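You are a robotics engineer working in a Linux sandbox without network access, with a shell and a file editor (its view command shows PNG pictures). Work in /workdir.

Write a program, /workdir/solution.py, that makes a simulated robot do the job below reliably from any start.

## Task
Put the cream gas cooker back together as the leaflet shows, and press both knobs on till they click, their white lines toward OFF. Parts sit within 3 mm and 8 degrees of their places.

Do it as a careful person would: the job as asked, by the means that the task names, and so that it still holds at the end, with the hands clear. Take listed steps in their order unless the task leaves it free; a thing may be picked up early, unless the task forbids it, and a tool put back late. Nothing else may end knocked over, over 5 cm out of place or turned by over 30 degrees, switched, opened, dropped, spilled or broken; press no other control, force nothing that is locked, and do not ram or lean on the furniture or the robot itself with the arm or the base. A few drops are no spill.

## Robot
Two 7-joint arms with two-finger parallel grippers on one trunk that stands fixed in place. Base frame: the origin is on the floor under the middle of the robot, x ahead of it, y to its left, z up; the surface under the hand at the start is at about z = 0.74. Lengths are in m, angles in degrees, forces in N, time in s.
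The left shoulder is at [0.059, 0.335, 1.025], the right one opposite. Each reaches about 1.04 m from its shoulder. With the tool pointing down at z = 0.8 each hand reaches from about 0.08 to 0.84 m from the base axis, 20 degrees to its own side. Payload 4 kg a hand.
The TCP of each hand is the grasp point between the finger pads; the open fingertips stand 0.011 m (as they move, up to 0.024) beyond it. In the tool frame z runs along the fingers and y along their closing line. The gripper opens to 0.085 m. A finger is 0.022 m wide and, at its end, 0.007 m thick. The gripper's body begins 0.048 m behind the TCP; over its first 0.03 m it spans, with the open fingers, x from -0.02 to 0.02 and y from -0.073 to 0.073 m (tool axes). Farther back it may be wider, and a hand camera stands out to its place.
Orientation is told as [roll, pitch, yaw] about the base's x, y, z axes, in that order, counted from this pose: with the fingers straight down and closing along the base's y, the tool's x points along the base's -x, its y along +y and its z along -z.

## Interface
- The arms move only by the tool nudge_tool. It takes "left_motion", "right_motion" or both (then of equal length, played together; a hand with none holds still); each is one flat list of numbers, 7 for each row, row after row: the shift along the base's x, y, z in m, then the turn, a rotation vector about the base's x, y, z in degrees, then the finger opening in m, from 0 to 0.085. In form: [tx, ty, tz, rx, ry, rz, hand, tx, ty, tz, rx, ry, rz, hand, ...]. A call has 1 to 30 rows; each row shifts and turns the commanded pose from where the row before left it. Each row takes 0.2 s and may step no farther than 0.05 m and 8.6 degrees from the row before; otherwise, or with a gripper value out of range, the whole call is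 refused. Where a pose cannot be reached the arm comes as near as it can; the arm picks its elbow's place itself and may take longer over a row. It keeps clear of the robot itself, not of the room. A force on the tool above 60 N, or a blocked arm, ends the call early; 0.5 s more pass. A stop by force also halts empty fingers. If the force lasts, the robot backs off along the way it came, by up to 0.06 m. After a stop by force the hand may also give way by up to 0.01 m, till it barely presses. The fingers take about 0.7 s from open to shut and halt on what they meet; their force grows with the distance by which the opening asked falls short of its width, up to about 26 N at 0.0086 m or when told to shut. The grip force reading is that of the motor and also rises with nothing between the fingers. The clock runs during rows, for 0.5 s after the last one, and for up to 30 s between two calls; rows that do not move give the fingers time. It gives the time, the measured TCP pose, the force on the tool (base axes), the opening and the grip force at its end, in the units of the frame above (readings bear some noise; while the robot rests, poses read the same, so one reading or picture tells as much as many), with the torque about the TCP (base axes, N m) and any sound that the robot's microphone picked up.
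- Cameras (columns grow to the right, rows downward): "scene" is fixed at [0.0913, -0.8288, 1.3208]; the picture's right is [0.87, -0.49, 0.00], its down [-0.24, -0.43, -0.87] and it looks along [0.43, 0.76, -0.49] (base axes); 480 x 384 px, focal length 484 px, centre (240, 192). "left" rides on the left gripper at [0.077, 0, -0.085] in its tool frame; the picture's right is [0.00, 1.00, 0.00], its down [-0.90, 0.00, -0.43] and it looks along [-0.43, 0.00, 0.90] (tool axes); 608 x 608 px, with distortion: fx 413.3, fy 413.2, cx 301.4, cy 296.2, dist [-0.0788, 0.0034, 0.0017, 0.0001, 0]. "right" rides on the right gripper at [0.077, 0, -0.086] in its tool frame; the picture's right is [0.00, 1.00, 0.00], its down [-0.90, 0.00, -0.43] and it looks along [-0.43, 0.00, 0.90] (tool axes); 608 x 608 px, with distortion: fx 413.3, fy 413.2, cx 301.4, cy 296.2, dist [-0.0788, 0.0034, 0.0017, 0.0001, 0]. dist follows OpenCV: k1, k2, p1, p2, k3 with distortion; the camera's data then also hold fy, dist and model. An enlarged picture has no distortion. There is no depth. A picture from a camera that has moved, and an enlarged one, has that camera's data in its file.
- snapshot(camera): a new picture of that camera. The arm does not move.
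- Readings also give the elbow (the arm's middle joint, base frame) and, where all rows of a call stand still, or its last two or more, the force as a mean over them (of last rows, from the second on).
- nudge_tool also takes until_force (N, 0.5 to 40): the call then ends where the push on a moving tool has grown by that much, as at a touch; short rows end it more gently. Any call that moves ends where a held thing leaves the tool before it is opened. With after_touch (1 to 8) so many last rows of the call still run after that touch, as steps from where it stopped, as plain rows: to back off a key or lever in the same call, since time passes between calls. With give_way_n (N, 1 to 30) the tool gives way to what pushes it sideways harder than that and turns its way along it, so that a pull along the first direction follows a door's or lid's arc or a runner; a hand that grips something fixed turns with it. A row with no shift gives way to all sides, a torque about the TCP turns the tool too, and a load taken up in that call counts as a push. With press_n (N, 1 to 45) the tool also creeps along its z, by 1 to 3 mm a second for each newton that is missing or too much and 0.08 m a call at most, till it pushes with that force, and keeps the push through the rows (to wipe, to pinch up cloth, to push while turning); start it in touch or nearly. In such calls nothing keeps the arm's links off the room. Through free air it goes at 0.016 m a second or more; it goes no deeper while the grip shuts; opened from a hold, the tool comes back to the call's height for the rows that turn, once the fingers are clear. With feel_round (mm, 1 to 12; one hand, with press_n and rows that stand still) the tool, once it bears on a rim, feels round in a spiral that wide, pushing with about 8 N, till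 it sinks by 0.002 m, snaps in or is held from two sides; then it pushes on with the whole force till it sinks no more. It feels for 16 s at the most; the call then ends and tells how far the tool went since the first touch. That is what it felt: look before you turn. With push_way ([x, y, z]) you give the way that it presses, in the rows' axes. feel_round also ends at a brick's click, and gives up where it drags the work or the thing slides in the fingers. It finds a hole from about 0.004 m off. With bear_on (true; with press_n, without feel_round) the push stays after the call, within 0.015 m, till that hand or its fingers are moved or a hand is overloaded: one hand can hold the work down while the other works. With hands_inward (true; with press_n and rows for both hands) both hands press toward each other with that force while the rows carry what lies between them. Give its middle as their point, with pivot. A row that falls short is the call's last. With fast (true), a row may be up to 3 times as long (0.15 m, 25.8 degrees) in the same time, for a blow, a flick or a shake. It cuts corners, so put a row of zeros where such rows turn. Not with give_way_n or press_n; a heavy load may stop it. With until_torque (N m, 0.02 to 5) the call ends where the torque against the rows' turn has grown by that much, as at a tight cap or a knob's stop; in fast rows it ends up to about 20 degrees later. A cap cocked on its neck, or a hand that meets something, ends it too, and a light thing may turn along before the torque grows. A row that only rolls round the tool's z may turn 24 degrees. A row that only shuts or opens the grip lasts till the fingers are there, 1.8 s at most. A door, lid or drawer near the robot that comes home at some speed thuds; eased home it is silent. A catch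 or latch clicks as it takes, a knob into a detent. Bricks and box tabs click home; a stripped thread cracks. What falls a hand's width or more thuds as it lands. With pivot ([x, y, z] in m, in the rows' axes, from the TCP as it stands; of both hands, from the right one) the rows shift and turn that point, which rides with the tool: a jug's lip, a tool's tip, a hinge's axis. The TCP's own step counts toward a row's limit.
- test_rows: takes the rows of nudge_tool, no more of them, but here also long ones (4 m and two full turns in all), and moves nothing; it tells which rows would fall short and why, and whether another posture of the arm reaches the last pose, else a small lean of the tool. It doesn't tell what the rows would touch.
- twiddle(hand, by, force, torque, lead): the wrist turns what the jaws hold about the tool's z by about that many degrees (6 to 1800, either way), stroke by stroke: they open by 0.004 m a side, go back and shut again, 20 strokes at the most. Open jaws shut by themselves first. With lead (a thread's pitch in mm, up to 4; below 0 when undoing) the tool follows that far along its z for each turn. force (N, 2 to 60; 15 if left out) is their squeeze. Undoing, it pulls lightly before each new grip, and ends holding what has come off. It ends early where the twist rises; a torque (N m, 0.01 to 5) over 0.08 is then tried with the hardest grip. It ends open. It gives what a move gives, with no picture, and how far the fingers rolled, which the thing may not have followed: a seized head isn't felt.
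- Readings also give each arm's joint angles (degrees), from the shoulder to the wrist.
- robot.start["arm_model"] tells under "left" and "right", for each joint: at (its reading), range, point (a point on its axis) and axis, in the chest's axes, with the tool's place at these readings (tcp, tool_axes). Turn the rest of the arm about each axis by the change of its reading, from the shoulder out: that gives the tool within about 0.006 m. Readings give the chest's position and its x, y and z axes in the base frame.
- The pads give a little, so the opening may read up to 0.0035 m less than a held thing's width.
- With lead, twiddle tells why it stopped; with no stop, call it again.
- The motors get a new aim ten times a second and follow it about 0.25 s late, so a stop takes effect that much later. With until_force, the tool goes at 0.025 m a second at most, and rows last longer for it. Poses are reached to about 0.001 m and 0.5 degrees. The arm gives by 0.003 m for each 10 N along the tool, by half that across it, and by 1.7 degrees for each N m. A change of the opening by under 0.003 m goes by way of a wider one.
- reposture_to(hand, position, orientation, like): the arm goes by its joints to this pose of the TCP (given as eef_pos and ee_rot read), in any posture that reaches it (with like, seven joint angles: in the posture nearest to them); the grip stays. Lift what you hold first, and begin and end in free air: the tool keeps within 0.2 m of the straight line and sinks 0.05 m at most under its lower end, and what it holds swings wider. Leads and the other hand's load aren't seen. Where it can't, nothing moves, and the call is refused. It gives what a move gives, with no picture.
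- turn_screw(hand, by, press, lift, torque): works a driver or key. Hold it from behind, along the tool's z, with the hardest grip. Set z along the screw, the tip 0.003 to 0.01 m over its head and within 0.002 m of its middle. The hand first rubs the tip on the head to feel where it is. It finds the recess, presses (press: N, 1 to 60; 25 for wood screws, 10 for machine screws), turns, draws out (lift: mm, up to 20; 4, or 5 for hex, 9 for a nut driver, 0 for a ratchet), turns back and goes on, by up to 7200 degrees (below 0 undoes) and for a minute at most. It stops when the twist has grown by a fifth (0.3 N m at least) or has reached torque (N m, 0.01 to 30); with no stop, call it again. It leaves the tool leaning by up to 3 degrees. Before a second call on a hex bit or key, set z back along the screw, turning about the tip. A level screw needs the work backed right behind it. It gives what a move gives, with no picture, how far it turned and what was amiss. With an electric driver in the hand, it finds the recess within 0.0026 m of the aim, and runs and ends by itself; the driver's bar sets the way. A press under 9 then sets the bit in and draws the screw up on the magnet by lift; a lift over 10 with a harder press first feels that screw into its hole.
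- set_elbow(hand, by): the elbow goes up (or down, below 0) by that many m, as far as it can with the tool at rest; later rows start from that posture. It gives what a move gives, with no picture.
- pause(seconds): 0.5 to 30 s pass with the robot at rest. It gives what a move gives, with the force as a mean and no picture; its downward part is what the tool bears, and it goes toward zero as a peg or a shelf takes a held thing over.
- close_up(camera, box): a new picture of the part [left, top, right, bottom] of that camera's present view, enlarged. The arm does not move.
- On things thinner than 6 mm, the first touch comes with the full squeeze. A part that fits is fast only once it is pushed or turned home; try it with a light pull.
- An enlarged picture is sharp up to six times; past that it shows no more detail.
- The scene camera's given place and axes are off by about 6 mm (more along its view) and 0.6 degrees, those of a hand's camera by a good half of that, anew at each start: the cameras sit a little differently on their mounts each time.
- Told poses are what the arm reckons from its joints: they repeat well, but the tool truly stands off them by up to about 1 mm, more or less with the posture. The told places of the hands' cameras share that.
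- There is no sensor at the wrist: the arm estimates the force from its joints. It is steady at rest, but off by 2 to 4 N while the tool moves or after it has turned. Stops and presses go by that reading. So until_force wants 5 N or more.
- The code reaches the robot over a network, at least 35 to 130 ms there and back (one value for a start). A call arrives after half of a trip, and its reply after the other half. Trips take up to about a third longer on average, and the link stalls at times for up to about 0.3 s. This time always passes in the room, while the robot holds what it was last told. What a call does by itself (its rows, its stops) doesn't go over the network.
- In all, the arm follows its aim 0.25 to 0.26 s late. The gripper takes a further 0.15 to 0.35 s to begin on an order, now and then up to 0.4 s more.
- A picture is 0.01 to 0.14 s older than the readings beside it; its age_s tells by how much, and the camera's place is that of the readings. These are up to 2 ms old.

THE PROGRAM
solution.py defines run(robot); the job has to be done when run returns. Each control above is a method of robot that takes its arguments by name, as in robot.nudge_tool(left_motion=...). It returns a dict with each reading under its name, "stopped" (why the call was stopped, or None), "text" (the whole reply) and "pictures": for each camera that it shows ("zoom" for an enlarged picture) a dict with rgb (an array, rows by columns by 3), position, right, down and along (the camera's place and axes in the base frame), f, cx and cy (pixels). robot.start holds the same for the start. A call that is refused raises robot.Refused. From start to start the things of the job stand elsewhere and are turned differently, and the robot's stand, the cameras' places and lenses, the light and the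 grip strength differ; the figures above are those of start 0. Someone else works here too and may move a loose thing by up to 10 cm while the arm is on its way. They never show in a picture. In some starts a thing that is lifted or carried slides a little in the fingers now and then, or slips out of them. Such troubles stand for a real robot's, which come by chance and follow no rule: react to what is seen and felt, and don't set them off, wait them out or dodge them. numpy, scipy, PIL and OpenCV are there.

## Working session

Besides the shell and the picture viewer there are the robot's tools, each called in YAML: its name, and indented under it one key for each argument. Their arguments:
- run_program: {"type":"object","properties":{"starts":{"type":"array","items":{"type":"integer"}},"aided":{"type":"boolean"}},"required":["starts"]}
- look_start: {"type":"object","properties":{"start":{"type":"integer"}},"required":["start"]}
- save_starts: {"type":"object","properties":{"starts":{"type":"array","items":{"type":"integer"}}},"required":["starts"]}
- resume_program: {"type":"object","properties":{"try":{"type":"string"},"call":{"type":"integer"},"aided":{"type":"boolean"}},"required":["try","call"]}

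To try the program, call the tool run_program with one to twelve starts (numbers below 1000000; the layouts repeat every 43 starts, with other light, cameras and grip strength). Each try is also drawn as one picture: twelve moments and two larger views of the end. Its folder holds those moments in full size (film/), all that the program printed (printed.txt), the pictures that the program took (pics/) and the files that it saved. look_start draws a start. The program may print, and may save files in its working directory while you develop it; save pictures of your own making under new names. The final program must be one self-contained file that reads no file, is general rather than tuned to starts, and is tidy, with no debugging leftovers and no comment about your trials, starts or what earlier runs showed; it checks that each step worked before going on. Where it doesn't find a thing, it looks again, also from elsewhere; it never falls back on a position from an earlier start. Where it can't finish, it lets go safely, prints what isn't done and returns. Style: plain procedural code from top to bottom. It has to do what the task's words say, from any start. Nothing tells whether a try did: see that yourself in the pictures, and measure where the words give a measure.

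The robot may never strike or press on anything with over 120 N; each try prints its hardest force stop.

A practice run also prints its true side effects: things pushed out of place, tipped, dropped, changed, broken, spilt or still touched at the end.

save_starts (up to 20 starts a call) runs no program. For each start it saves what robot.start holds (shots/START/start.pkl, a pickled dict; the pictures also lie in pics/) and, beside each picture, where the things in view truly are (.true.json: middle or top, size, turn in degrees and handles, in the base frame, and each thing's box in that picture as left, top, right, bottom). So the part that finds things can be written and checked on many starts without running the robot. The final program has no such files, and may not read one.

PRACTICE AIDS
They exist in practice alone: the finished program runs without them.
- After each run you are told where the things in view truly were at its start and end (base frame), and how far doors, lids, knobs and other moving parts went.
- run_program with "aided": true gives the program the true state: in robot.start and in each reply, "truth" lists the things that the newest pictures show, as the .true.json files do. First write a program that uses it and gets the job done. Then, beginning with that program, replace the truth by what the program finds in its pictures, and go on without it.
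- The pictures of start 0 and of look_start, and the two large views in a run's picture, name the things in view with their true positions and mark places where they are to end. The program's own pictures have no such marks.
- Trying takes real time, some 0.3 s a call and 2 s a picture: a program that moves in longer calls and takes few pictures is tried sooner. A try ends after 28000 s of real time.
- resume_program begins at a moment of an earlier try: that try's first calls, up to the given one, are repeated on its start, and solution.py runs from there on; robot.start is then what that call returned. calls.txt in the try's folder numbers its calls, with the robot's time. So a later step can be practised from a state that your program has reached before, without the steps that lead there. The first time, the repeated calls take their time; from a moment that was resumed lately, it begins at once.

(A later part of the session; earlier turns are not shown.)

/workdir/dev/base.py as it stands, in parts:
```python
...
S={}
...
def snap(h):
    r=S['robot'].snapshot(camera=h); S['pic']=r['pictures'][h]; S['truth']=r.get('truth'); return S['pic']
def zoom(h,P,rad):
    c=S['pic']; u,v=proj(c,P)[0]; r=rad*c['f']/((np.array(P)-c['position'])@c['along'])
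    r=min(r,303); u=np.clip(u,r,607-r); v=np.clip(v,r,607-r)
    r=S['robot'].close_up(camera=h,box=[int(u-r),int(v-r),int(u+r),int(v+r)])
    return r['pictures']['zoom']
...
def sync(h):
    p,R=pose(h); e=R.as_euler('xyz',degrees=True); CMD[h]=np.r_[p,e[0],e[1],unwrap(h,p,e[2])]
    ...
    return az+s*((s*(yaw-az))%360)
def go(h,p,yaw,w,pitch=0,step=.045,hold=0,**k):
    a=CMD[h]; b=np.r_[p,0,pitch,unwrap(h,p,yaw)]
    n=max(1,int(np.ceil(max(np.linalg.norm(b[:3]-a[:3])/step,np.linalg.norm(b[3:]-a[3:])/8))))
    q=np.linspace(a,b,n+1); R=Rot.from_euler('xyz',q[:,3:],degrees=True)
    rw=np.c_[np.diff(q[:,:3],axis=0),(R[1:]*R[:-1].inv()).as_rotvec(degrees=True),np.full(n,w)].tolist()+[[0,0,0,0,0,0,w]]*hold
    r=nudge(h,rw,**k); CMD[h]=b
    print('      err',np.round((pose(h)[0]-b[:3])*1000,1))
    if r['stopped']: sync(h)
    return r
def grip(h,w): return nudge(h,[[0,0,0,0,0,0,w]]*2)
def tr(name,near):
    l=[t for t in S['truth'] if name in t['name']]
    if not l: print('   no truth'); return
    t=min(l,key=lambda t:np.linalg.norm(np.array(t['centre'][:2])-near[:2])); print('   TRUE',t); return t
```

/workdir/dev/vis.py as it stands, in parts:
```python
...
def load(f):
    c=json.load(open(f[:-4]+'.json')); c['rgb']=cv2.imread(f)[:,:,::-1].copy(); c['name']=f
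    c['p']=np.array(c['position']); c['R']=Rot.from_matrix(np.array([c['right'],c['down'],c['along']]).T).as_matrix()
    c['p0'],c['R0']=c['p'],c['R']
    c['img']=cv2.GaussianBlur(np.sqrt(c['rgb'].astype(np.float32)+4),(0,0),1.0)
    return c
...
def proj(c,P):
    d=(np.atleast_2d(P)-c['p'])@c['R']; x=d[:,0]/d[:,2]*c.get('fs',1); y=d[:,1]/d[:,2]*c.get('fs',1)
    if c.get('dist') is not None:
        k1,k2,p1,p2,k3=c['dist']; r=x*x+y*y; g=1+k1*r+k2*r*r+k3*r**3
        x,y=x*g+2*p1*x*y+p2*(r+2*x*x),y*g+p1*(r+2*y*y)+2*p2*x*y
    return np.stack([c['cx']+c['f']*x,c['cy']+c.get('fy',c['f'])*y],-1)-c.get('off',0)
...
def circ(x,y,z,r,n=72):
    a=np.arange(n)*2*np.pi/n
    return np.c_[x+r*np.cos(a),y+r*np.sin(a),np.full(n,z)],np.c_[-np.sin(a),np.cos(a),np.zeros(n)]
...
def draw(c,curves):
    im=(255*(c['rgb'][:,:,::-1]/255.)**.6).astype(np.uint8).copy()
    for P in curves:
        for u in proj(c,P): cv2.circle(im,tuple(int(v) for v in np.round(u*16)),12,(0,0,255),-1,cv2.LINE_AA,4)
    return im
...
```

```bash
cd /workdir; cat > dev/col.py <<'E'
import sys,pickle; sys.path.insert(0,'dev')
from vis import *
np.set_printoptions(suppress=True,linewidth=150,precision=2)
D={}
for s in range(43):
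    for cam in('left','right'):
        c=load(f'shots/{s}/pics/000_{cam}.png'); c['rgb']=pickle.load(open(f'shots/{s}/start.pkl','rb'))['pictures'][cam]['rgb']
        L=np.log(cv2.GaussianBlur(c['rgb'].astype(np.float32),(0,0),1)+6)
        F=np.dstack([L.mean(2),L[...,0]-L[...,1],(L[...,0]+L[...,1])/2-L[...,2]])
        def samp(P):
            u=np.round(proj(c,P)).astype(int); ok=(u.min(1)>0)&(u[:,0]<608)&(u[:,1]<345)&(np.linalg.norm(P[:,:2]-c['p'][:2],axis=1)<.5)
            return F[u[ok,1],u[ok,0]]
        th=json.load(open(f'shots/{s}/pics/000_{cam}.true.json'))['things']
        w=np.median(np.vstack([samp(circ(*t['centre'][:2],.74,t['size'][0]*.5+.03)[0]) for t in th]),0); D.setdefault('wood',[]).append(w)
        for t in th:
            n=t['name'].split()[-1]
            if n=='leaflet': continue
            r={'knob':.009,'crown':t['size'][0]/2-.005,'cap':.012,'ring':.035}.get(n,0)
            P=circ(*t['centre'][:2],t['foot_top_z'][1] if n!='ring' else .743,r)[0]
            if n=='support':
                v=np.vstack([samp(circ(*t['centre'][:2],.768,r)[0]) for r in np.arange(.03,.09,.002)])
                if len(v)>1000: D.setdefault(n,[]).append(np.median(v[v[:,0]<np.percentile(v[:,0],14)],0)-w)
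                continue
            v=samp(P)
            if len(v)>60: D.setdefault(n,[]).append(np.median(v,0)-w)
        if cam=='right':
            x=np.mean([t['centre'][0] for t in th if 'ring' in t['name']])+.07
            D.setdefault('cream',[]).append(np.median(samp(circ(x,0,.795,.05)[0]),0)-w)
for k,v in D.items():
    v=np.array(v); print(k,len(v),' | '.join(str(np.percentile(v[:,i],[0,5,50,95,100])) for i in range(3)))
E
python3 dev/col.py
```

```text
wood 86 [3.85 4.16 4.37 4.68 4.93] | [0.06 0.09 0.14 0.18 0.22] | [0.2  0.24 0.35 0.47 0.51]
ring 86 [-0.05  0.19  0.64  1.24  1.55] | [-0.17 -0.14 -0.11 -0.08 -0.05] | [-0.48 -0.35 -0.24 -0.14 -0.09]
cap 48 [-1.95 -1.82 -1.51 -1.   -0.68] | [-0.17 -0.16 -0.06  0.01  0.04] | [-0.2  -0.13  0.13  0.36  0.4 ]
crown 61 [-0.95 -0.81 -0.51  0.31  0.7 ] | [0.06 0.09 0.12 0.15 0.17] | [0.43 0.7  1.58 1.9  1.96]
knob 25 [-1.13 -1.07 -0.66 -0.31  0.09] | [-1.56 -1.48 -0.96 -0.43 -0.3 ] | [-0.63 -0.58 -0.38 -0.24 -0.2 ]
cream 43 [0.57 0.62 0.74 0.85 0.99] | [-0.11 -0.11 -0.08 -0.05 -0.05] | [-0.24 -0.19 -0.11 -0.02 -0.02]
support 33 [-1.81 -1.72 -1.39 -1.23 -1.  ] | [-0.05 -0.04  0.03  0.08  0.11] | [-0.01  0.02  0.19  0.4   0.46]
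```

View /workdir/dev/m2.png

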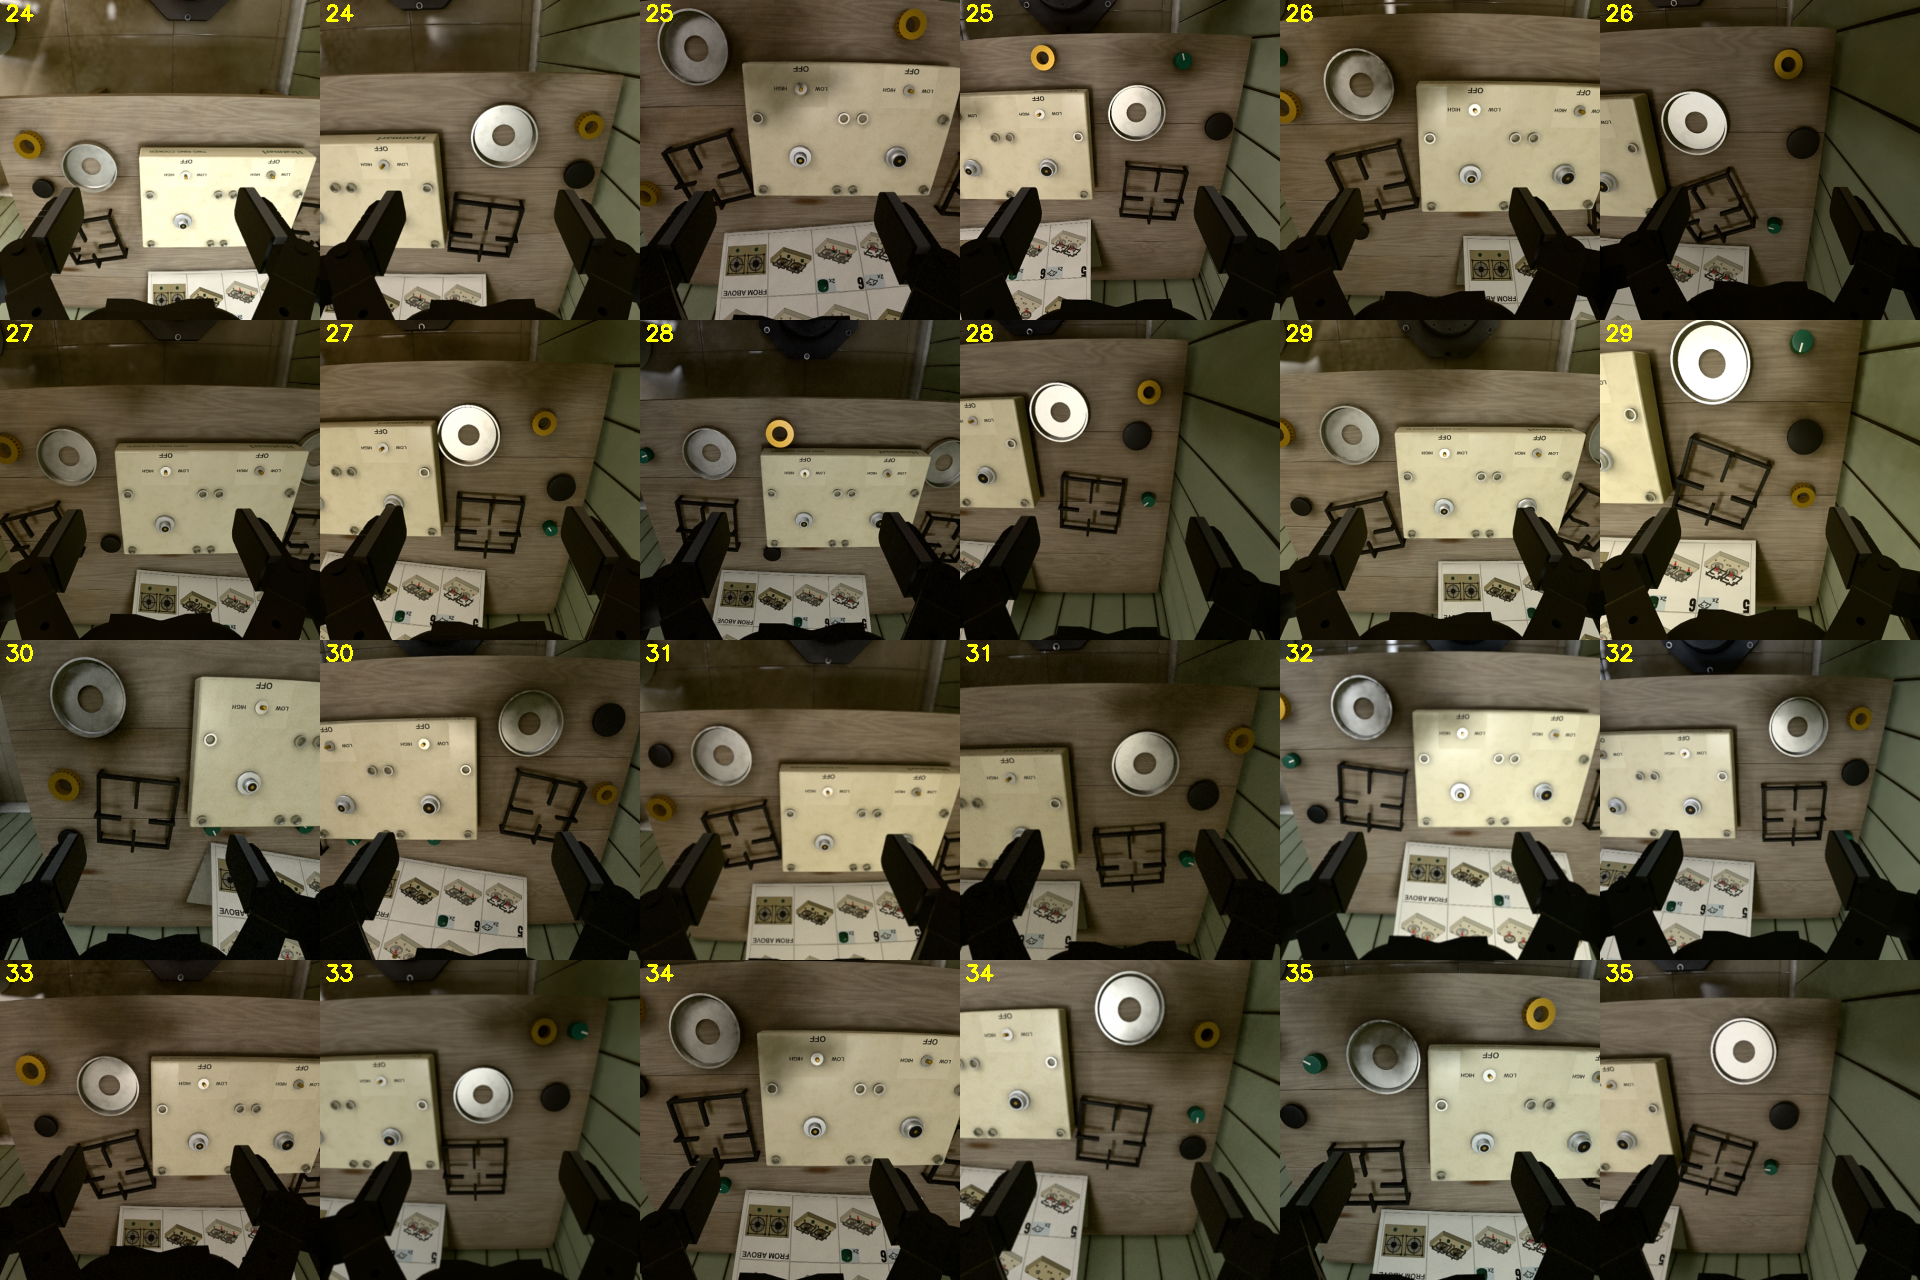

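```bash
cd /workdir; cat > dev/ck.py <<'E'
def plan(c,img,z,x0,y0,nx,ny,step):
    X,Y=np.meshgrid(x0+step*np.arange(nx),y0+step*np.arange(ny),indexing='ij')
    P=np.c_[X.ravel(),Y.ravel(),np.full(X.size,z)]
    q=proj(c,P).reshape(nx,ny,2).astype(np.float32)
    return cv2.remap(img,q[...,0],q[...,1],cv2.INTER_LINEAR)
def find_cooker(c):
    L=np.log(c['rgb'].astype(np.float32)+6).mean(2)
    m=plan(c,L,.813,.3,-.3,500,600,.001)
    r=np.hypot(*np.mgrid[-40:41,-40:41])
    band=lambda a,b:cv2.filter2D(m,-1,(((r>=a)&(r<=b))/((r>=a)&(r<=b)).sum()).astype(np.float32))
    floor=cv2.erode(cv2.GaussianBlur(m,(0,0),1.5),((r>30)&(r<38)).astype(np.uint8))
    big=np.minimum(band(12,19),floor)-band(4,10); small=np.minimum(band(8,11),floor)-band(3.5,6)
    i=np.unravel_index(big.argmax(),big.shape)
    d=np.hypot(*(np.indices(m.shape)-np.array(i)[:,None,None])); small[abs(d-166)>8]=-9
    j=np.unravel_index(small.argmax(),big.shape)
    return np.array(i)/1000+[.3,-.3],np.array(j)/1000+[.3,-.3],big[i],small[j]
E
python3 - <<'E'
import sys,pickle; sys.path.insert(0,'dev')
from base import *
exec(open('dev/ck.py').read())
for s in range(43):
    p=pickle.load(open(f'shots/{s}/start.pkl','rb'))['pictures']
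    a,b,u,v=max([find_cooker(p[h]) for h in('left','right')],key=lambda t:min(t[2:]))
    print(s,np.round((a+b)/2,3),'%.1f %.2f %.2f'%(np.degrees(np.arctan2(*(a-b))),u,v),end=' | ' if s%3<2 else '\n')
E
```

```text
0 [ 0.536 -0.002] 0.0 1.81 1.71 | 1 [0.588 0.052] -0.7 1.45 1.16 | 2 [0.588 0.002] -0.3 1.22 1.15
3 [0.591 0.046] 0.0 1.60 1.35 | 4 [0.595 0.051] -0.3 1.80 2.01 | 5 [ 0.635 -0.254] -54.0 0.71 -0.01
6 [0.42  0.113] 103.3 0.00 0.00 | 7 [0.58  0.002] -2.4 0.56 1.32 | 8 [ 0.69  -0.149] -39.1 0.41 0.22
9 [ 0.422 -0.29 ] 97.3 0.52 0.30 | 10 [ 0.312 -0.214] -173.0 2.18 0.01 | 11 [0.587 0.   ] -0.3 1.23 1.02
12 [ 0.742 -0.244] -134.5 0.68 -0.04 | 13 [ 0.754 -0.099] 30.4 1.55 0.23 | 14 [0.584 0.043] 0.0 1.53 1.34
15 [ 0.544 -0.227] 152.3 0.90 0.41 | 16 [ 0.538 -0.007] 0.3 1.50 1.25 | 17 [0.682 0.001] 178.7 0.58 0.11
18 [ 0.534 -0.003] -0.4 1.36 0.99 | 19 [0.589 0.047] 0.4 1.49 1.40 | 20 [ 0.797 -0.01 ] 178.7 0.51 0.26
21 [0.619 0.228] 133.7 0.71 0.00 | 22 [0.423 0.267] 86.0 0.37 0.00 | 23 [ 0.593 -0.   ] -0.7 1.30 0.89
24 [0.46  0.214] 43.0 0.39 0.04 | 25 [0.54  0.001] 0.3 1.82 1.80 | 26 [ 0.635 -0.004] -0.4 1.53 1.56
27 [ 0.716 -0.096] -81.4 0.63 0.22 | 28 [0.587 0.216] 179.0 1.32 0.27 | 29 [ 0.395 -0.28 ] -104.5 2.61 -0.08
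30 [ 0.54  -0.003] -0.3 1.56 1.59 | 31 [ 0.712 -0.048] -115.2 0.49 0.15 | 32 [0.541 0.001] 0.0 1.27 0.85
33 [0.584 0.045] -0.4 1.60 1.47 | 34 [ 0.544 -0.002] 0.3 1.79 1.80 | 35 [ 0.638 -0.006] -176.4 0.57 0.11
36 [ 0.542 -0.002] -0.3 1.47 1.03 | 37 [0.586 0.052] 0.3 1.61 1.52 | 38 [ 0.472 -0.204] -168.0 1.06 0.23
39 [ 0.587 -0.001] 0.0 1.65 1.48 | 40 [ 0.646 -0.162] -5.4 0.46 0.14 | 41 [ 0.725 -0.169] -53.0 0.51 0.45
42 [0.593 0.049] 0.7 1.57 1.48 | 
```

```bash
cd /workdir; sed -i 's/def go(h,p,yaw,w,pitch=0,/def go(h,p,yaw,w,pitch=0,roll=0,/; s/b=np.r_\[p,0,pitch/b=np.r_[p,roll,pitch/' dev/base.py; cat dev/base.py > solution.py; cat >> solution.py <<'E'
def run(robot):
    S['robot']=robot; S['r']=robot.start; T0=robot.start['truth']
    sync('left');sync('right')
    h='right'; s=-1
    for name in ('ring','large brass','small black','support','knob'):
        print('=====',h,name)
        S['truth']=T0; t=tr(name,np.array([.5,-.4])); c=np.array(t['centre'][:2])
        y0=-60; off=np.zeros(2); roll=0
        if name=='ring': off=np.array([0,-.0585]); z=.74+.024+.0045; w=.03; roll=10
        if 'brass' in name: z=.74+.021+.008; w=t['size'][0]+.016; y0=-20
        if 'black' in name: z=.74+.021+.007; w=t['size'][0]+.016; y0=-20
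        if name=='support':
            y0=(t['yaw']+45)%90-45+s*90; off=np.array([.034,0]); z=.74+.036+.024; w=.03
        if name=='knob': z=.74+.023+.008; w=.05; y0=-20
        rz=lambda a:Rot.from_euler('z',a,degrees=True).as_matrix()[:2,:2]
        g=c+rz(y0)@off
        go(h,[*g,.9],y0,w,roll=roll)
        go(h,[*g,z+.03],y0,w,roll=roll)
        go(h,[*g,z],y0,w,roll=roll,until_force=8); grip(h,0); snap(h); tr(name,c)
        go(h,[*g,.92],y0,0,step=.03,roll=roll); snap(h); t=tr(name,c)
        for pitch in (-26,-55):
            go(h,[.33,-.55,1.15],-131,0,pitch=pitch,roll=roll,hold=2)
            k=snap('scene'); t=tr(name,np.array([.33,-.55])); u,v=proj(k,t['centre'])[0]; r=max(40,t['size'][0]*.62*484/.38)
            robot.close_up(camera='scene',box=[max(0,int(u-r)),max(0,int(v-r*.8)),min(480,int(u+r)),int(v+r*.8)])
        go(h,[*g,.92],y0,0,roll=roll); go(h,[*g,z+.02],y0,0,roll=roll); go(h,[*g,z+.001],y0,0,roll=roll,until_force=8); grip(h,w); go(h,[*g,.92],y0,w,roll=roll)
E
```

```text
(no output)
```

run_program:
  starts: [0]
  aided: true

```text
start 0: the program ran to its end; ended at 134 s after 90 calls; force stops 0; side effects: none; picture: runs/010_start0/film.png
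truly, at the start (base frame, m): steel drip ring middle [0.456, 0.239, 0.749], turned 50.0 degrees; large brass burner crown middle [0.532, -0.409, 0.75], turned 61.0 degrees; large black burner cap middle [0.456, 0.418, 0.748], turned -123.0 degrees; iron pan support middle [0.63, 0.27, 0.765], turned -88.0 degrees; steel drip ring middle [0.373, -0.278, 0.749], turned -86.0 degrees; small brass burner crown middle [0.36, 0.393, 0.75], turned -47.0 degrees; small black burner cap middle [0.628, -0.424, 0.748], turned -59.0 degrees; iron pan support middle [0.638, -0.247, 0.765], turned -173.0 degrees; green cooker knob middle [0.598, 0.419, 0.751], turned -87.0 degrees; green cooker knob middle [0.445, -0.396, 0.751], turned -85.0 degrees
truly, at the end (base frame, m): steel drip ring middle [0.456, 0.239, 0.749], turned 50.0 degrees; large brass burner crown middle [0.532, -0.409, 0.75], turned 61.0 degrees; large black burner cap middle [0.456, 0.418, 0.748], turned -123.0 degrees; iron pan support middle [0.63, 0.27, 0.765], turned -88.0 degrees; steel drip ring middle [0.373, -0.278, 0.749], turned -86.0 degrees; small brass burner crown middle [0.36, 0.393, 0.75], turned -47.0 degrees; small black burner cap middle [0.628, -0.424, 0.748], turned -59.0 degrees; iron pan support middle [0.638, -0.247, 0.765], turned -173.0 degrees; green cooker knob middle [0.598, 0.419, 0.751], turned -87.0 degrees; green cooker knob middle [0.445, -0.396, 0.751], turned -85.0 degrees
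62, 0.9493] [-0.4, 0.3, -19.7] F [-0.1, 1.9, -1.6] T [-0.21, -0.19, 0.33] w 0.0 21.4 None J [-53.8, 33.2, -67.1, 103.0, 33.5, 67.2, 136.3]
      | right joints allow a turn about the tool's z of: [350.0, -70.0]
      err [ 1.4 -0.2 29.3]
   TRUE {'name': 'green cooker knob', 'centre': [0.445, -0.396, 0.751], 'size': [0.032, 0.032, 0.022], 'yaw': -85.0, 'tilt': 0, 'foot_top_z': [0.74, 0.762]}
 t 122.0 [0.3308, -0.5512, 1.1784] [-0.2, -25.9, -131.1] F [-2.9, -1.2, 0.1] T [0.28, -0.48, 0.54] w 0.0 20.9 None J [-56.4, 14.3, -50.9, 76.8, 33.4, 107.9, 60.5]
      | right joints allow a turn about the tool's z of: [240.0, -120.0]
      err [ 0.8 -1.2 28.4]
   TRUE {'name': 'green cooker knob', 'centre': [0.445, -0.396, 0.751], 'size': [0.032, 0.032, 0.022], 'yaw': -85.0, 'tilt': 0, 'foot_top_z': [0.74, 0.762]}
 t 124.0 [0.3313, -0.5512, 1.1784] [-0.9, -55.0, -130.7] F [-4.3, 0.0, 0.0] T [0.07, -0.33, 0.73] w 0.0 21.2 None J [-22.8, 20.9, -26.9, 83.0, 49.2, 117.6, 50.4]
      | right joints allow a turn about the tool's z of: [230.0, -120.0]
      err [ 1.3 -1.2 28.4]
   TRUE {'name': 'green cooker knob', 'centre': [0.445, -0.396, 0.751], 'size': [0.032, 0.032, 0.022], 'yaw': -85.0, 'tilt': 0, 'foot_top_z': [0.74, 0.762]}
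 t 127.9 [0.4462, -0.3969, 0.9482] [-0.5, 0.3, -19.7] F [0.2, 0.7, 0.2] T [0.17, 0.0, 0.36] w 0.0 21.1 None J [-37.7, 22.3, -38.0, 103.5, 16.1, 60.0, 153.9]
      | right joints allow a turn about the tool's z of: [360.0, -70.0]
      err [ 1.2 -0.9 28.2]
 t 129.3 [0.4464, -0.3972, 0.8191] [-0.6, 0.2, -19.9] F [-0.8, 0.1, -0.8] T [0.14, -0.22, 0.22] w 0.0 21.3 None J [-30.8, 34.7, -30.0, 113.7, 27.7, 39.1, 143.3]
      | right joints allow a turn about the tool's z of: [360.0, -70.0]
      err [ 1.4 -1.2 28.1]
 t 130.6 [0.4455, -0.3973, 0.8] [-0.6, 0.2, -19.9] F [2.1, 0.3, 0.2] T [-0.18, 0.28, 0.11] w 0.0 21.1 None J [-29.5, 36.7, -28.2, 114.8, 29.7, 35.9, 141.5]
      | right joints allow a turn about the tool's z of: [360.0, -70.0]
      err [ 0.5 -1.3 28. ]
 t 132.4 [0.4464, -0.3978, 0.8002] [-0.6, 0.2, -19.9] F [1.4, -0.3, -0.2] T [-0.18, 0.18, 0.1] w 0.0509 0.0 None J [-29.6, 36.8, -28.2, 114.7, 29.7, 36.1, 141.6]
      | right joints allow a turn about the tool's z of: [360.0, -70.0]
 t 133.9 [0.4459, -0.3973, 0.9478] [-0.5, 0.1, -19.9] F [1.4, -0.1, 0.7] T [-0.11, 0.18, 0.06] w 0.0504 0.1 None J [-38.8, 22.5, -39.4, 103.7, 16.9, 59.9, 153.0]
      | right joints allow a turn about the tool's z of: [360.0, -70.0]
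      err [ 0.9 -1.3 27.8]
```

```bash
cd /workdir; cat > dev/lg.sh <<'E'
grep -v -e 'joints allow' $1/printed.txt | sed -e "s/ J \[.*//" -e "s/'name': '[a-z ]*', //" -e "s/'size': \[[^]]*\], //" -e 's/the force on the tool changed.*/FORCE/' -e 's/ None//' -e 's/ T \[[^]]*\]//'
E
sh dev/lg.sh runs/010_start0 | head -26 | grep -v err; sh dev/lg.sh runs/010_start0 | grep -e '|' -e ===;  python3 - <<'E'
import sys; sys.path.insert(0,'dev')
from vis import *
fs=sorted(glob.glob('runs/010_start0/pics/*zoom.png'))
ims=[cv2.resize(draw(load(f),[]),(480,384)) for f in fs]
cv2.imwrite('dev/t.png',np.vstack([np.hstack(ims[0:8:2]),np.hstack(ims[1:8:2])]))
E
```

```text
===== right ring
   TRUE {'centre': [0.373, -0.278, 0.749], 'yaw': -86.0, 'tilt': 0, 'foot_top_z': [0.74, 0.758]}
 t 2.9 [0.3233, -0.3059, 0.9001] [10.2, -0.1, -59.9] F [-2.6, -1.6, 1.8] w 0.0295 0.1
 t 9.1 [0.3248, -0.3067, 0.7998] [9.5, 0.3, -59.8] F [-3.2, -0.9, 1.3] w 0.0295 0.0
 t 10.6 [0.3247, -0.307, 0.7995] [9.5, 0.1, -59.8] F [0.0, 1.3, 0.1] w 0.0295 0.1
      | right hand out of reach, approached as far as the arm can: row 1 (row 1: joint 4 at its end (1 is at the shoulder); short by 0.031 m and 0.0 degrees)
 t 12.6 [0.3247, -0.307, 0.7995] [9.5, 0.1, -59.8] F [0.4, 1.4, 0.0] w 0.0 21.7
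   TRUE {'centre': [0.373, -0.278, 0.749], 'yaw': -86.0, 'tilt': 0, 'foot_top_z': [0.74, 0.758]}
 t 14.5 [0.3238, -0.3066, 0.9506] [9.6, 0.2, -59.8] F [0.1, 0.5, -0.2] w 0.0 21.0
   TRUE {'centre': [0.373, -0.278, 0.749], 'yaw': -86.0, 'tilt': 0, 'foot_top_z': [0.74, 0.758]}
 t 17.6 [0.3319, -0.5495, 1.1814] [9.5, -25.7, -131.1] F [-1.2, -0.5, 2.1] w 0.0 21.1
   TRUE {'centre': [0.373, -0.278, 0.749], 'yaw': -86.0, 'tilt': 0, 'foot_top_z': [0.74, 0.758]}
 t 19.6 [0.3323, -0.5501, 1.1804] [9.6, -54.9, -130.9] F [-0.2, -1.3, 2.7] w 0.0 20.9
   TRUE {'centre': [0.373, -0.278, 0.749], 'yaw': -86.0, 'tilt': 0, 'foot_top_z': [0.74, 0.758]}
 t 22.7 [0.3248, -0.3074, 0.9507] [9.6, -0.1, -60.2] F [0.9, 0.0, 0.3] w 0.0 20.7
 t 24.2 [0.3248, -0.3071, 0.8192] [9.6, 0.2, -60.2] F [1.1, 0.4, -0.1] w 0.0 21.0
 t 28.7 [0.3254, -0.307, 0.8001] [9.6, 0.2, -60.2] F [-1.8, -0.3, 2.1] w 0.0 21.3
===== right ring
      | right hand out of reach, approached as far as the arm can: row 1 (row 1: joint 4 at its end (1 is at the shoulder); short by 0.031 m and 0.0 degrees)
===== right large brass
===== right small black
===== right support
===== right knob
```

View /workdir/dev/t.png

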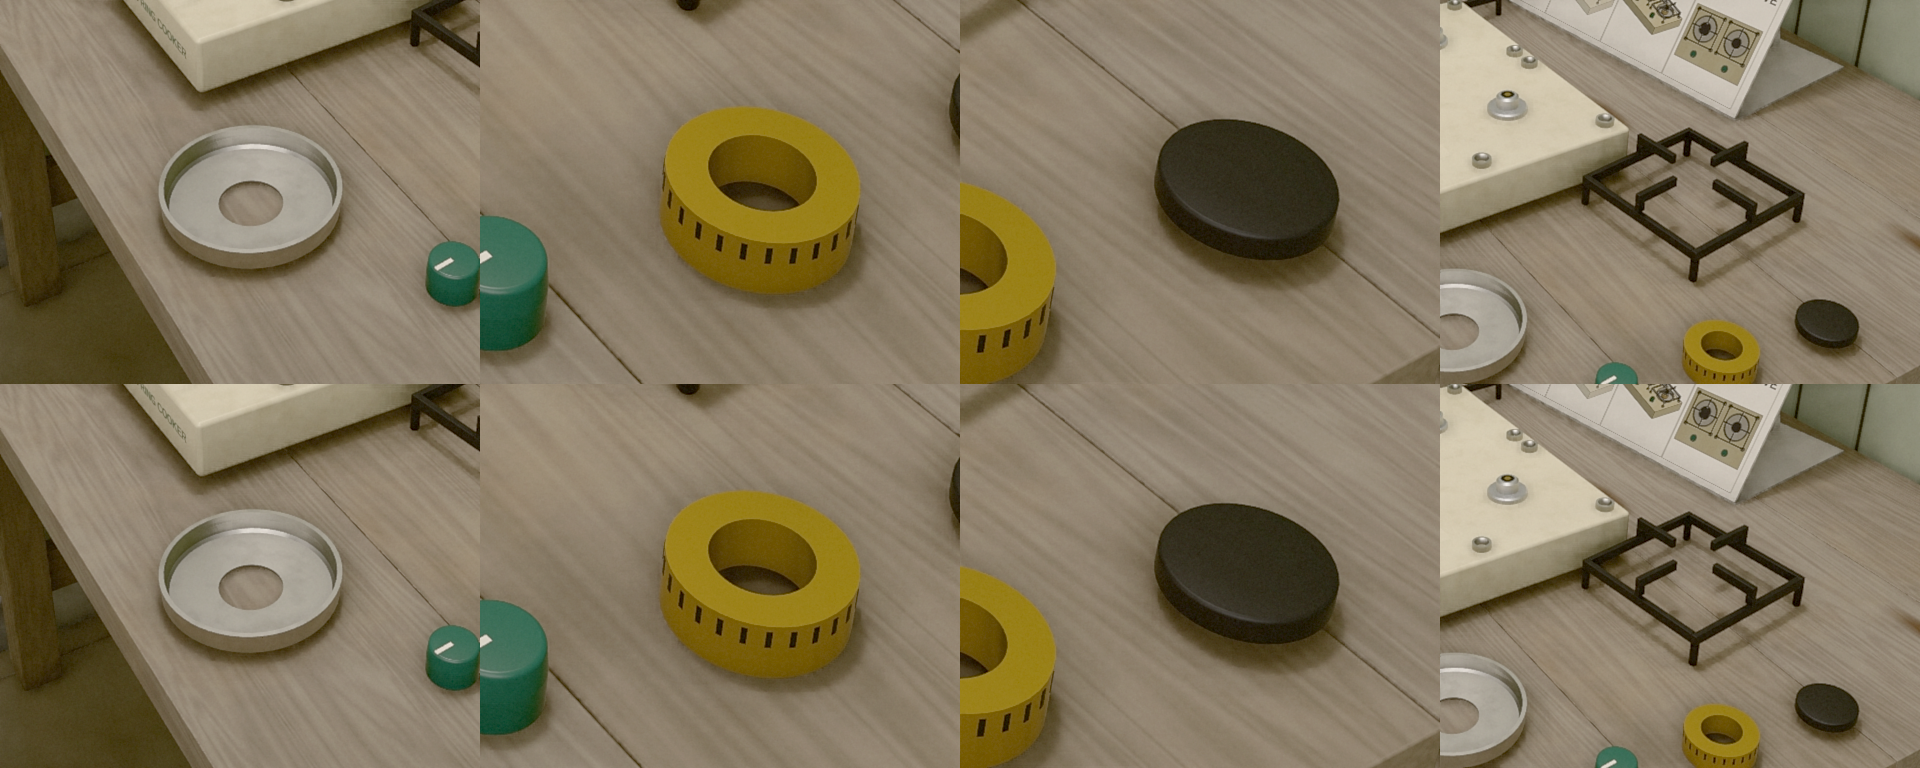

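```bash
cd /workdir; sed -i "s/    if r\['stopped'\]: sync(h)/    if r['stopped'] or np.linalg.norm(pose(h)[0]-b[:3])>.003: sync(h)/" dev/base.py solution.py; sed -i 's/y0=-60; off/y0=-15; off/' solution.py
```

```text
(no output)
```

run_program:
  starts: [0]
  aided: true

```text
start 0: the program ran to its end; ended at 119 s after 90 calls; force stops 0; side effects: none; picture: runs/011_start0/film.png
truly, at the start (base frame, m): steel drip ring middle [0.456, 0.239, 0.749], turned 50.0 degrees; large brass burner crown middle [0.532, -0.409, 0.75], turned 61.0 degrees; large black burner cap middle [0.456, 0.418, 0.748], turned -123.0 degrees; iron pan support middle [0.63, 0.27, 0.765], turned -88.0 degrees; steel drip ring middle [0.373, -0.278, 0.749], turned -86.0 degrees; small brass burner crown middle [0.36, 0.393, 0.75], turned -47.0 degrees; small black burner cap middle [0.628, -0.424, 0.748], turned -59.0 degrees; iron pan support middle [0.638, -0.247, 0.765], turned -173.0 degrees; green cooker knob middle [0.598, 0.419, 0.751], turned -87.0 degrees; green cooker knob middle [0.445, -0.396, 0.751], turned -85.0 degrees
truly, at the end (base frame, m): steel drip ring middle [0.456, 0.239, 0.749], turned 50.0 degrees; large brass burner crown middle [0.533, -0.409, 0.75], turned 59.0 degrees; large black burner cap middle [0.456, 0.418, 0.748], turned -123.0 degrees; iron pan support middle [0.63, 0.27, 0.765], turned -88.0 degrees; steel drip ring middle [0.373, -0.279, 0.749], turned -88.0 degrees; small brass burner crown middle [0.36, 0.393, 0.75], turned -47.0 degrees; small black burner cap middle [0.627, -0.424, 0.748], turned -60.0 degrees; iron pan support middle [0.639, -0.248, 0.765], turned -173.0 degrees; green cooker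 knob middle [0.598, 0.419, 0.751], turned -87.0 degrees; green cooker knob middle [0.444, -0.397, 0.751], turned -84.0 degrees
2, -19.7] F [0.4, 0.2, 0.1] T [0.06, 0.0, -0.28] w 0.0317 25.9 None J [-53.9, 37.1, -68.3, 106.3, 38.5, 64.2, 131.6]
      | right joints allow a turn about the tool's z of: [360.0, -80.0]
      err [-0.3  0.4  0.1]
   TRUE {'name': 'green cooker knob', 'centre': [0.444, -0.395, 0.9], 'size': [0.032, 0.032, 0.022], 'yaw': -84.0, 'tilt': 0, 'foot_top_z': [0.889, 0.911]}
 t 108.0 [0.3299, -0.5504, 1.1489] [-0.1, -25.7, -130.8] F [-1.5, -1.4, 1.2] T [0.09, -0.14, 0.25] w 0.0317 26.1 None J [-58.6, 14.4, -52.5, 82.5, 32.9, 102.9, 58.1]
      | right joints allow a turn about the tool's z of: [240.0, -130.0]
      err [-0.1 -0.4 -1.1]
   TRUE {'name': 'green cooker knob', 'centre': [0.325, -0.556, 1.13], 'size': [0.032, 0.032, 0.022], 'yaw': 163.0, 'tilt': 26, 'foot_top_z': [1.111, 1.15]}
 t 110.0 [0.3294, -0.5498, 1.1492] [-0.3, -54.8, -130.7] F [-2.5, -0.9, 0.6] T [0.07, -0.07, 0.14] w 0.0317 25.8 None J [-30.7, 23.8, -39.4, 87.5, 50.3, 117.4, 42.6]
      | right joints allow a turn about the tool's z of: [230.0, -130.0]
      err [-0.6  0.2 -0.8]
   TRUE {'name': 'green cooker knob', 'centre': [0.319, -0.562, 1.137], 'size': [0.032, 0.032, 0.022], 'yaw': 155.0, 'tilt': 55, 'foot_top_z': [1.113, 1.161]}
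 t 114.0 [0.4452, -0.397, 0.9187] [-0.1, 0.3, -19.8] F [-2.1, -0.6, 0.3] T [-0.03, -0.28, -0.25] w 0.0317 25.7 None J [-47.0, 29.7, -53.1, 106.4, 27.8, 58.2, 142.4]
      | right joints allow a turn about the tool's z of: [360.0, -80.0]
      err [ 0.2 -1.  -1.3]
 t 115.2 [0.445, -0.3964, 0.7899] [-0.1, 0.2, -19.9] F [-2.2, -0.7, -0.5] T [0.0, -0.41, -0.36] w 0.0317 25.5 None J [-37.2, 41.7, -39.8, 115.1, 42.7, 39.0, 129.6]
      | right joints allow a turn about the tool's z of: [360.0, -70.0]
      err [ 0.  -0.4 -1.1]
 t 116.5 [0.4452, -0.3961, 0.7708] [-0.1, 0.2, -19.9] F [2.1, -0.3, 0.8] T [0.01, 0.62, 0.19] w 0.0317 25.6 None J [-35.5, 43.7, -37.4, 115.7, 45.2, 36.3, 127.4]
      | right joints allow a turn about the tool's z of: [360.0, -70.0]
      err [ 0.2 -0.1 -1.2]
 t 117.9 [0.4451, -0.3965, 0.7708] [-0.1, 0.2, -19.9] F [1.4, 0.6, -0.1] T [-0.09, 0.32, 0.14] w 0.0504 0.1 None J [-35.5, 43.7, -37.4, 115.8, 45.2, 36.3, 127.5]
      | right joints allow a turn about the tool's z of: [360.0, -70.0]
 t 119.4 [0.4448, -0.397, 0.9187] [-0.1, 0.1, -19.9] F [1.7, -0.2, 0.0] T [0.03, 0.3, 0.03] w 0.0504 0.0 None J [-47.2, 29.7, -53.3, 106.6, 27.9, 58.0, 142.2]
      | right joints allow a turn about the tool's z of: [360.0, -80.0]
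      err [-0.2 -1.  -1.3]
```

```bash
cd /workdir; sh dev/lg.sh runs/011_start0 | head -14 | grep -v err; sh dev/lg.sh runs/011_start0 | grep -e '|' -e ===;  python3 - <<'E'
import sys; sys.path.insert(0,'dev')
from vis import *
fs=sorted(glob.glob('runs/011_start0/pics/*zoom.png'))
ims=[cv2.resize(draw(load(f),[]),(480,384))[:,40:440] for f in fs]
cv2.imwrite('dev/t.png',np.vstack([np.hstack(ims[0::2]),np.hstack(ims[1::2])]))
E
```

```text
===== right ring
   TRUE {'centre': [0.373, -0.278, 0.749], 'yaw': -86.0, 'tilt': 0, 'foot_top_z': [0.74, 0.758]}
 t 2.1 [0.3578, -0.3351, 0.9005] [10.0, -0.1, -14.8] F [-1.6, -0.4, 1.3] w 0.0295 0.1
 t 3.3 [0.3574, -0.3347, 0.7987] [9.9, 0.1, -14.7] F [1.0, 0.6, 1.4] w 0.0295 0.0
 t 5.1 [0.3576, -0.3348, 0.7689] [9.8, 0.0, -14.7] F [-2.1, 0.3, -0.4] w 0.0295 0.0
 t 7.1 [0.3576, -0.3347, 0.7688] [9.8, -0.1, -14.7] F [-2.8, 0.4, 0.1] w 0.006 25.6
   TRUE {'centre': [0.374, -0.279, 0.749], 'yaw': -87.0, 'tilt': 0, 'foot_top_z': [0.74, 0.758]}
 t 9.0 [0.357, -0.3343, 0.9201] [9.7, 0.0, -14.7] F [-1.4, 0.9, -1.8] w 0.006 25.0
   TRUE {'centre': [0.373, -0.28, 0.899], 'yaw': -87.0, 'tilt': 1, 'foot_top_z': [0.889, 0.909]}
 t 13.1 [0.3291, -0.5508, 1.1496] [9.8, -26.0, -130.8] F [-3.6, -2.5, -1.1] w 0.006 25.0
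===== right ring
===== right large brass
===== right small black
===== right support
===== right knob
```

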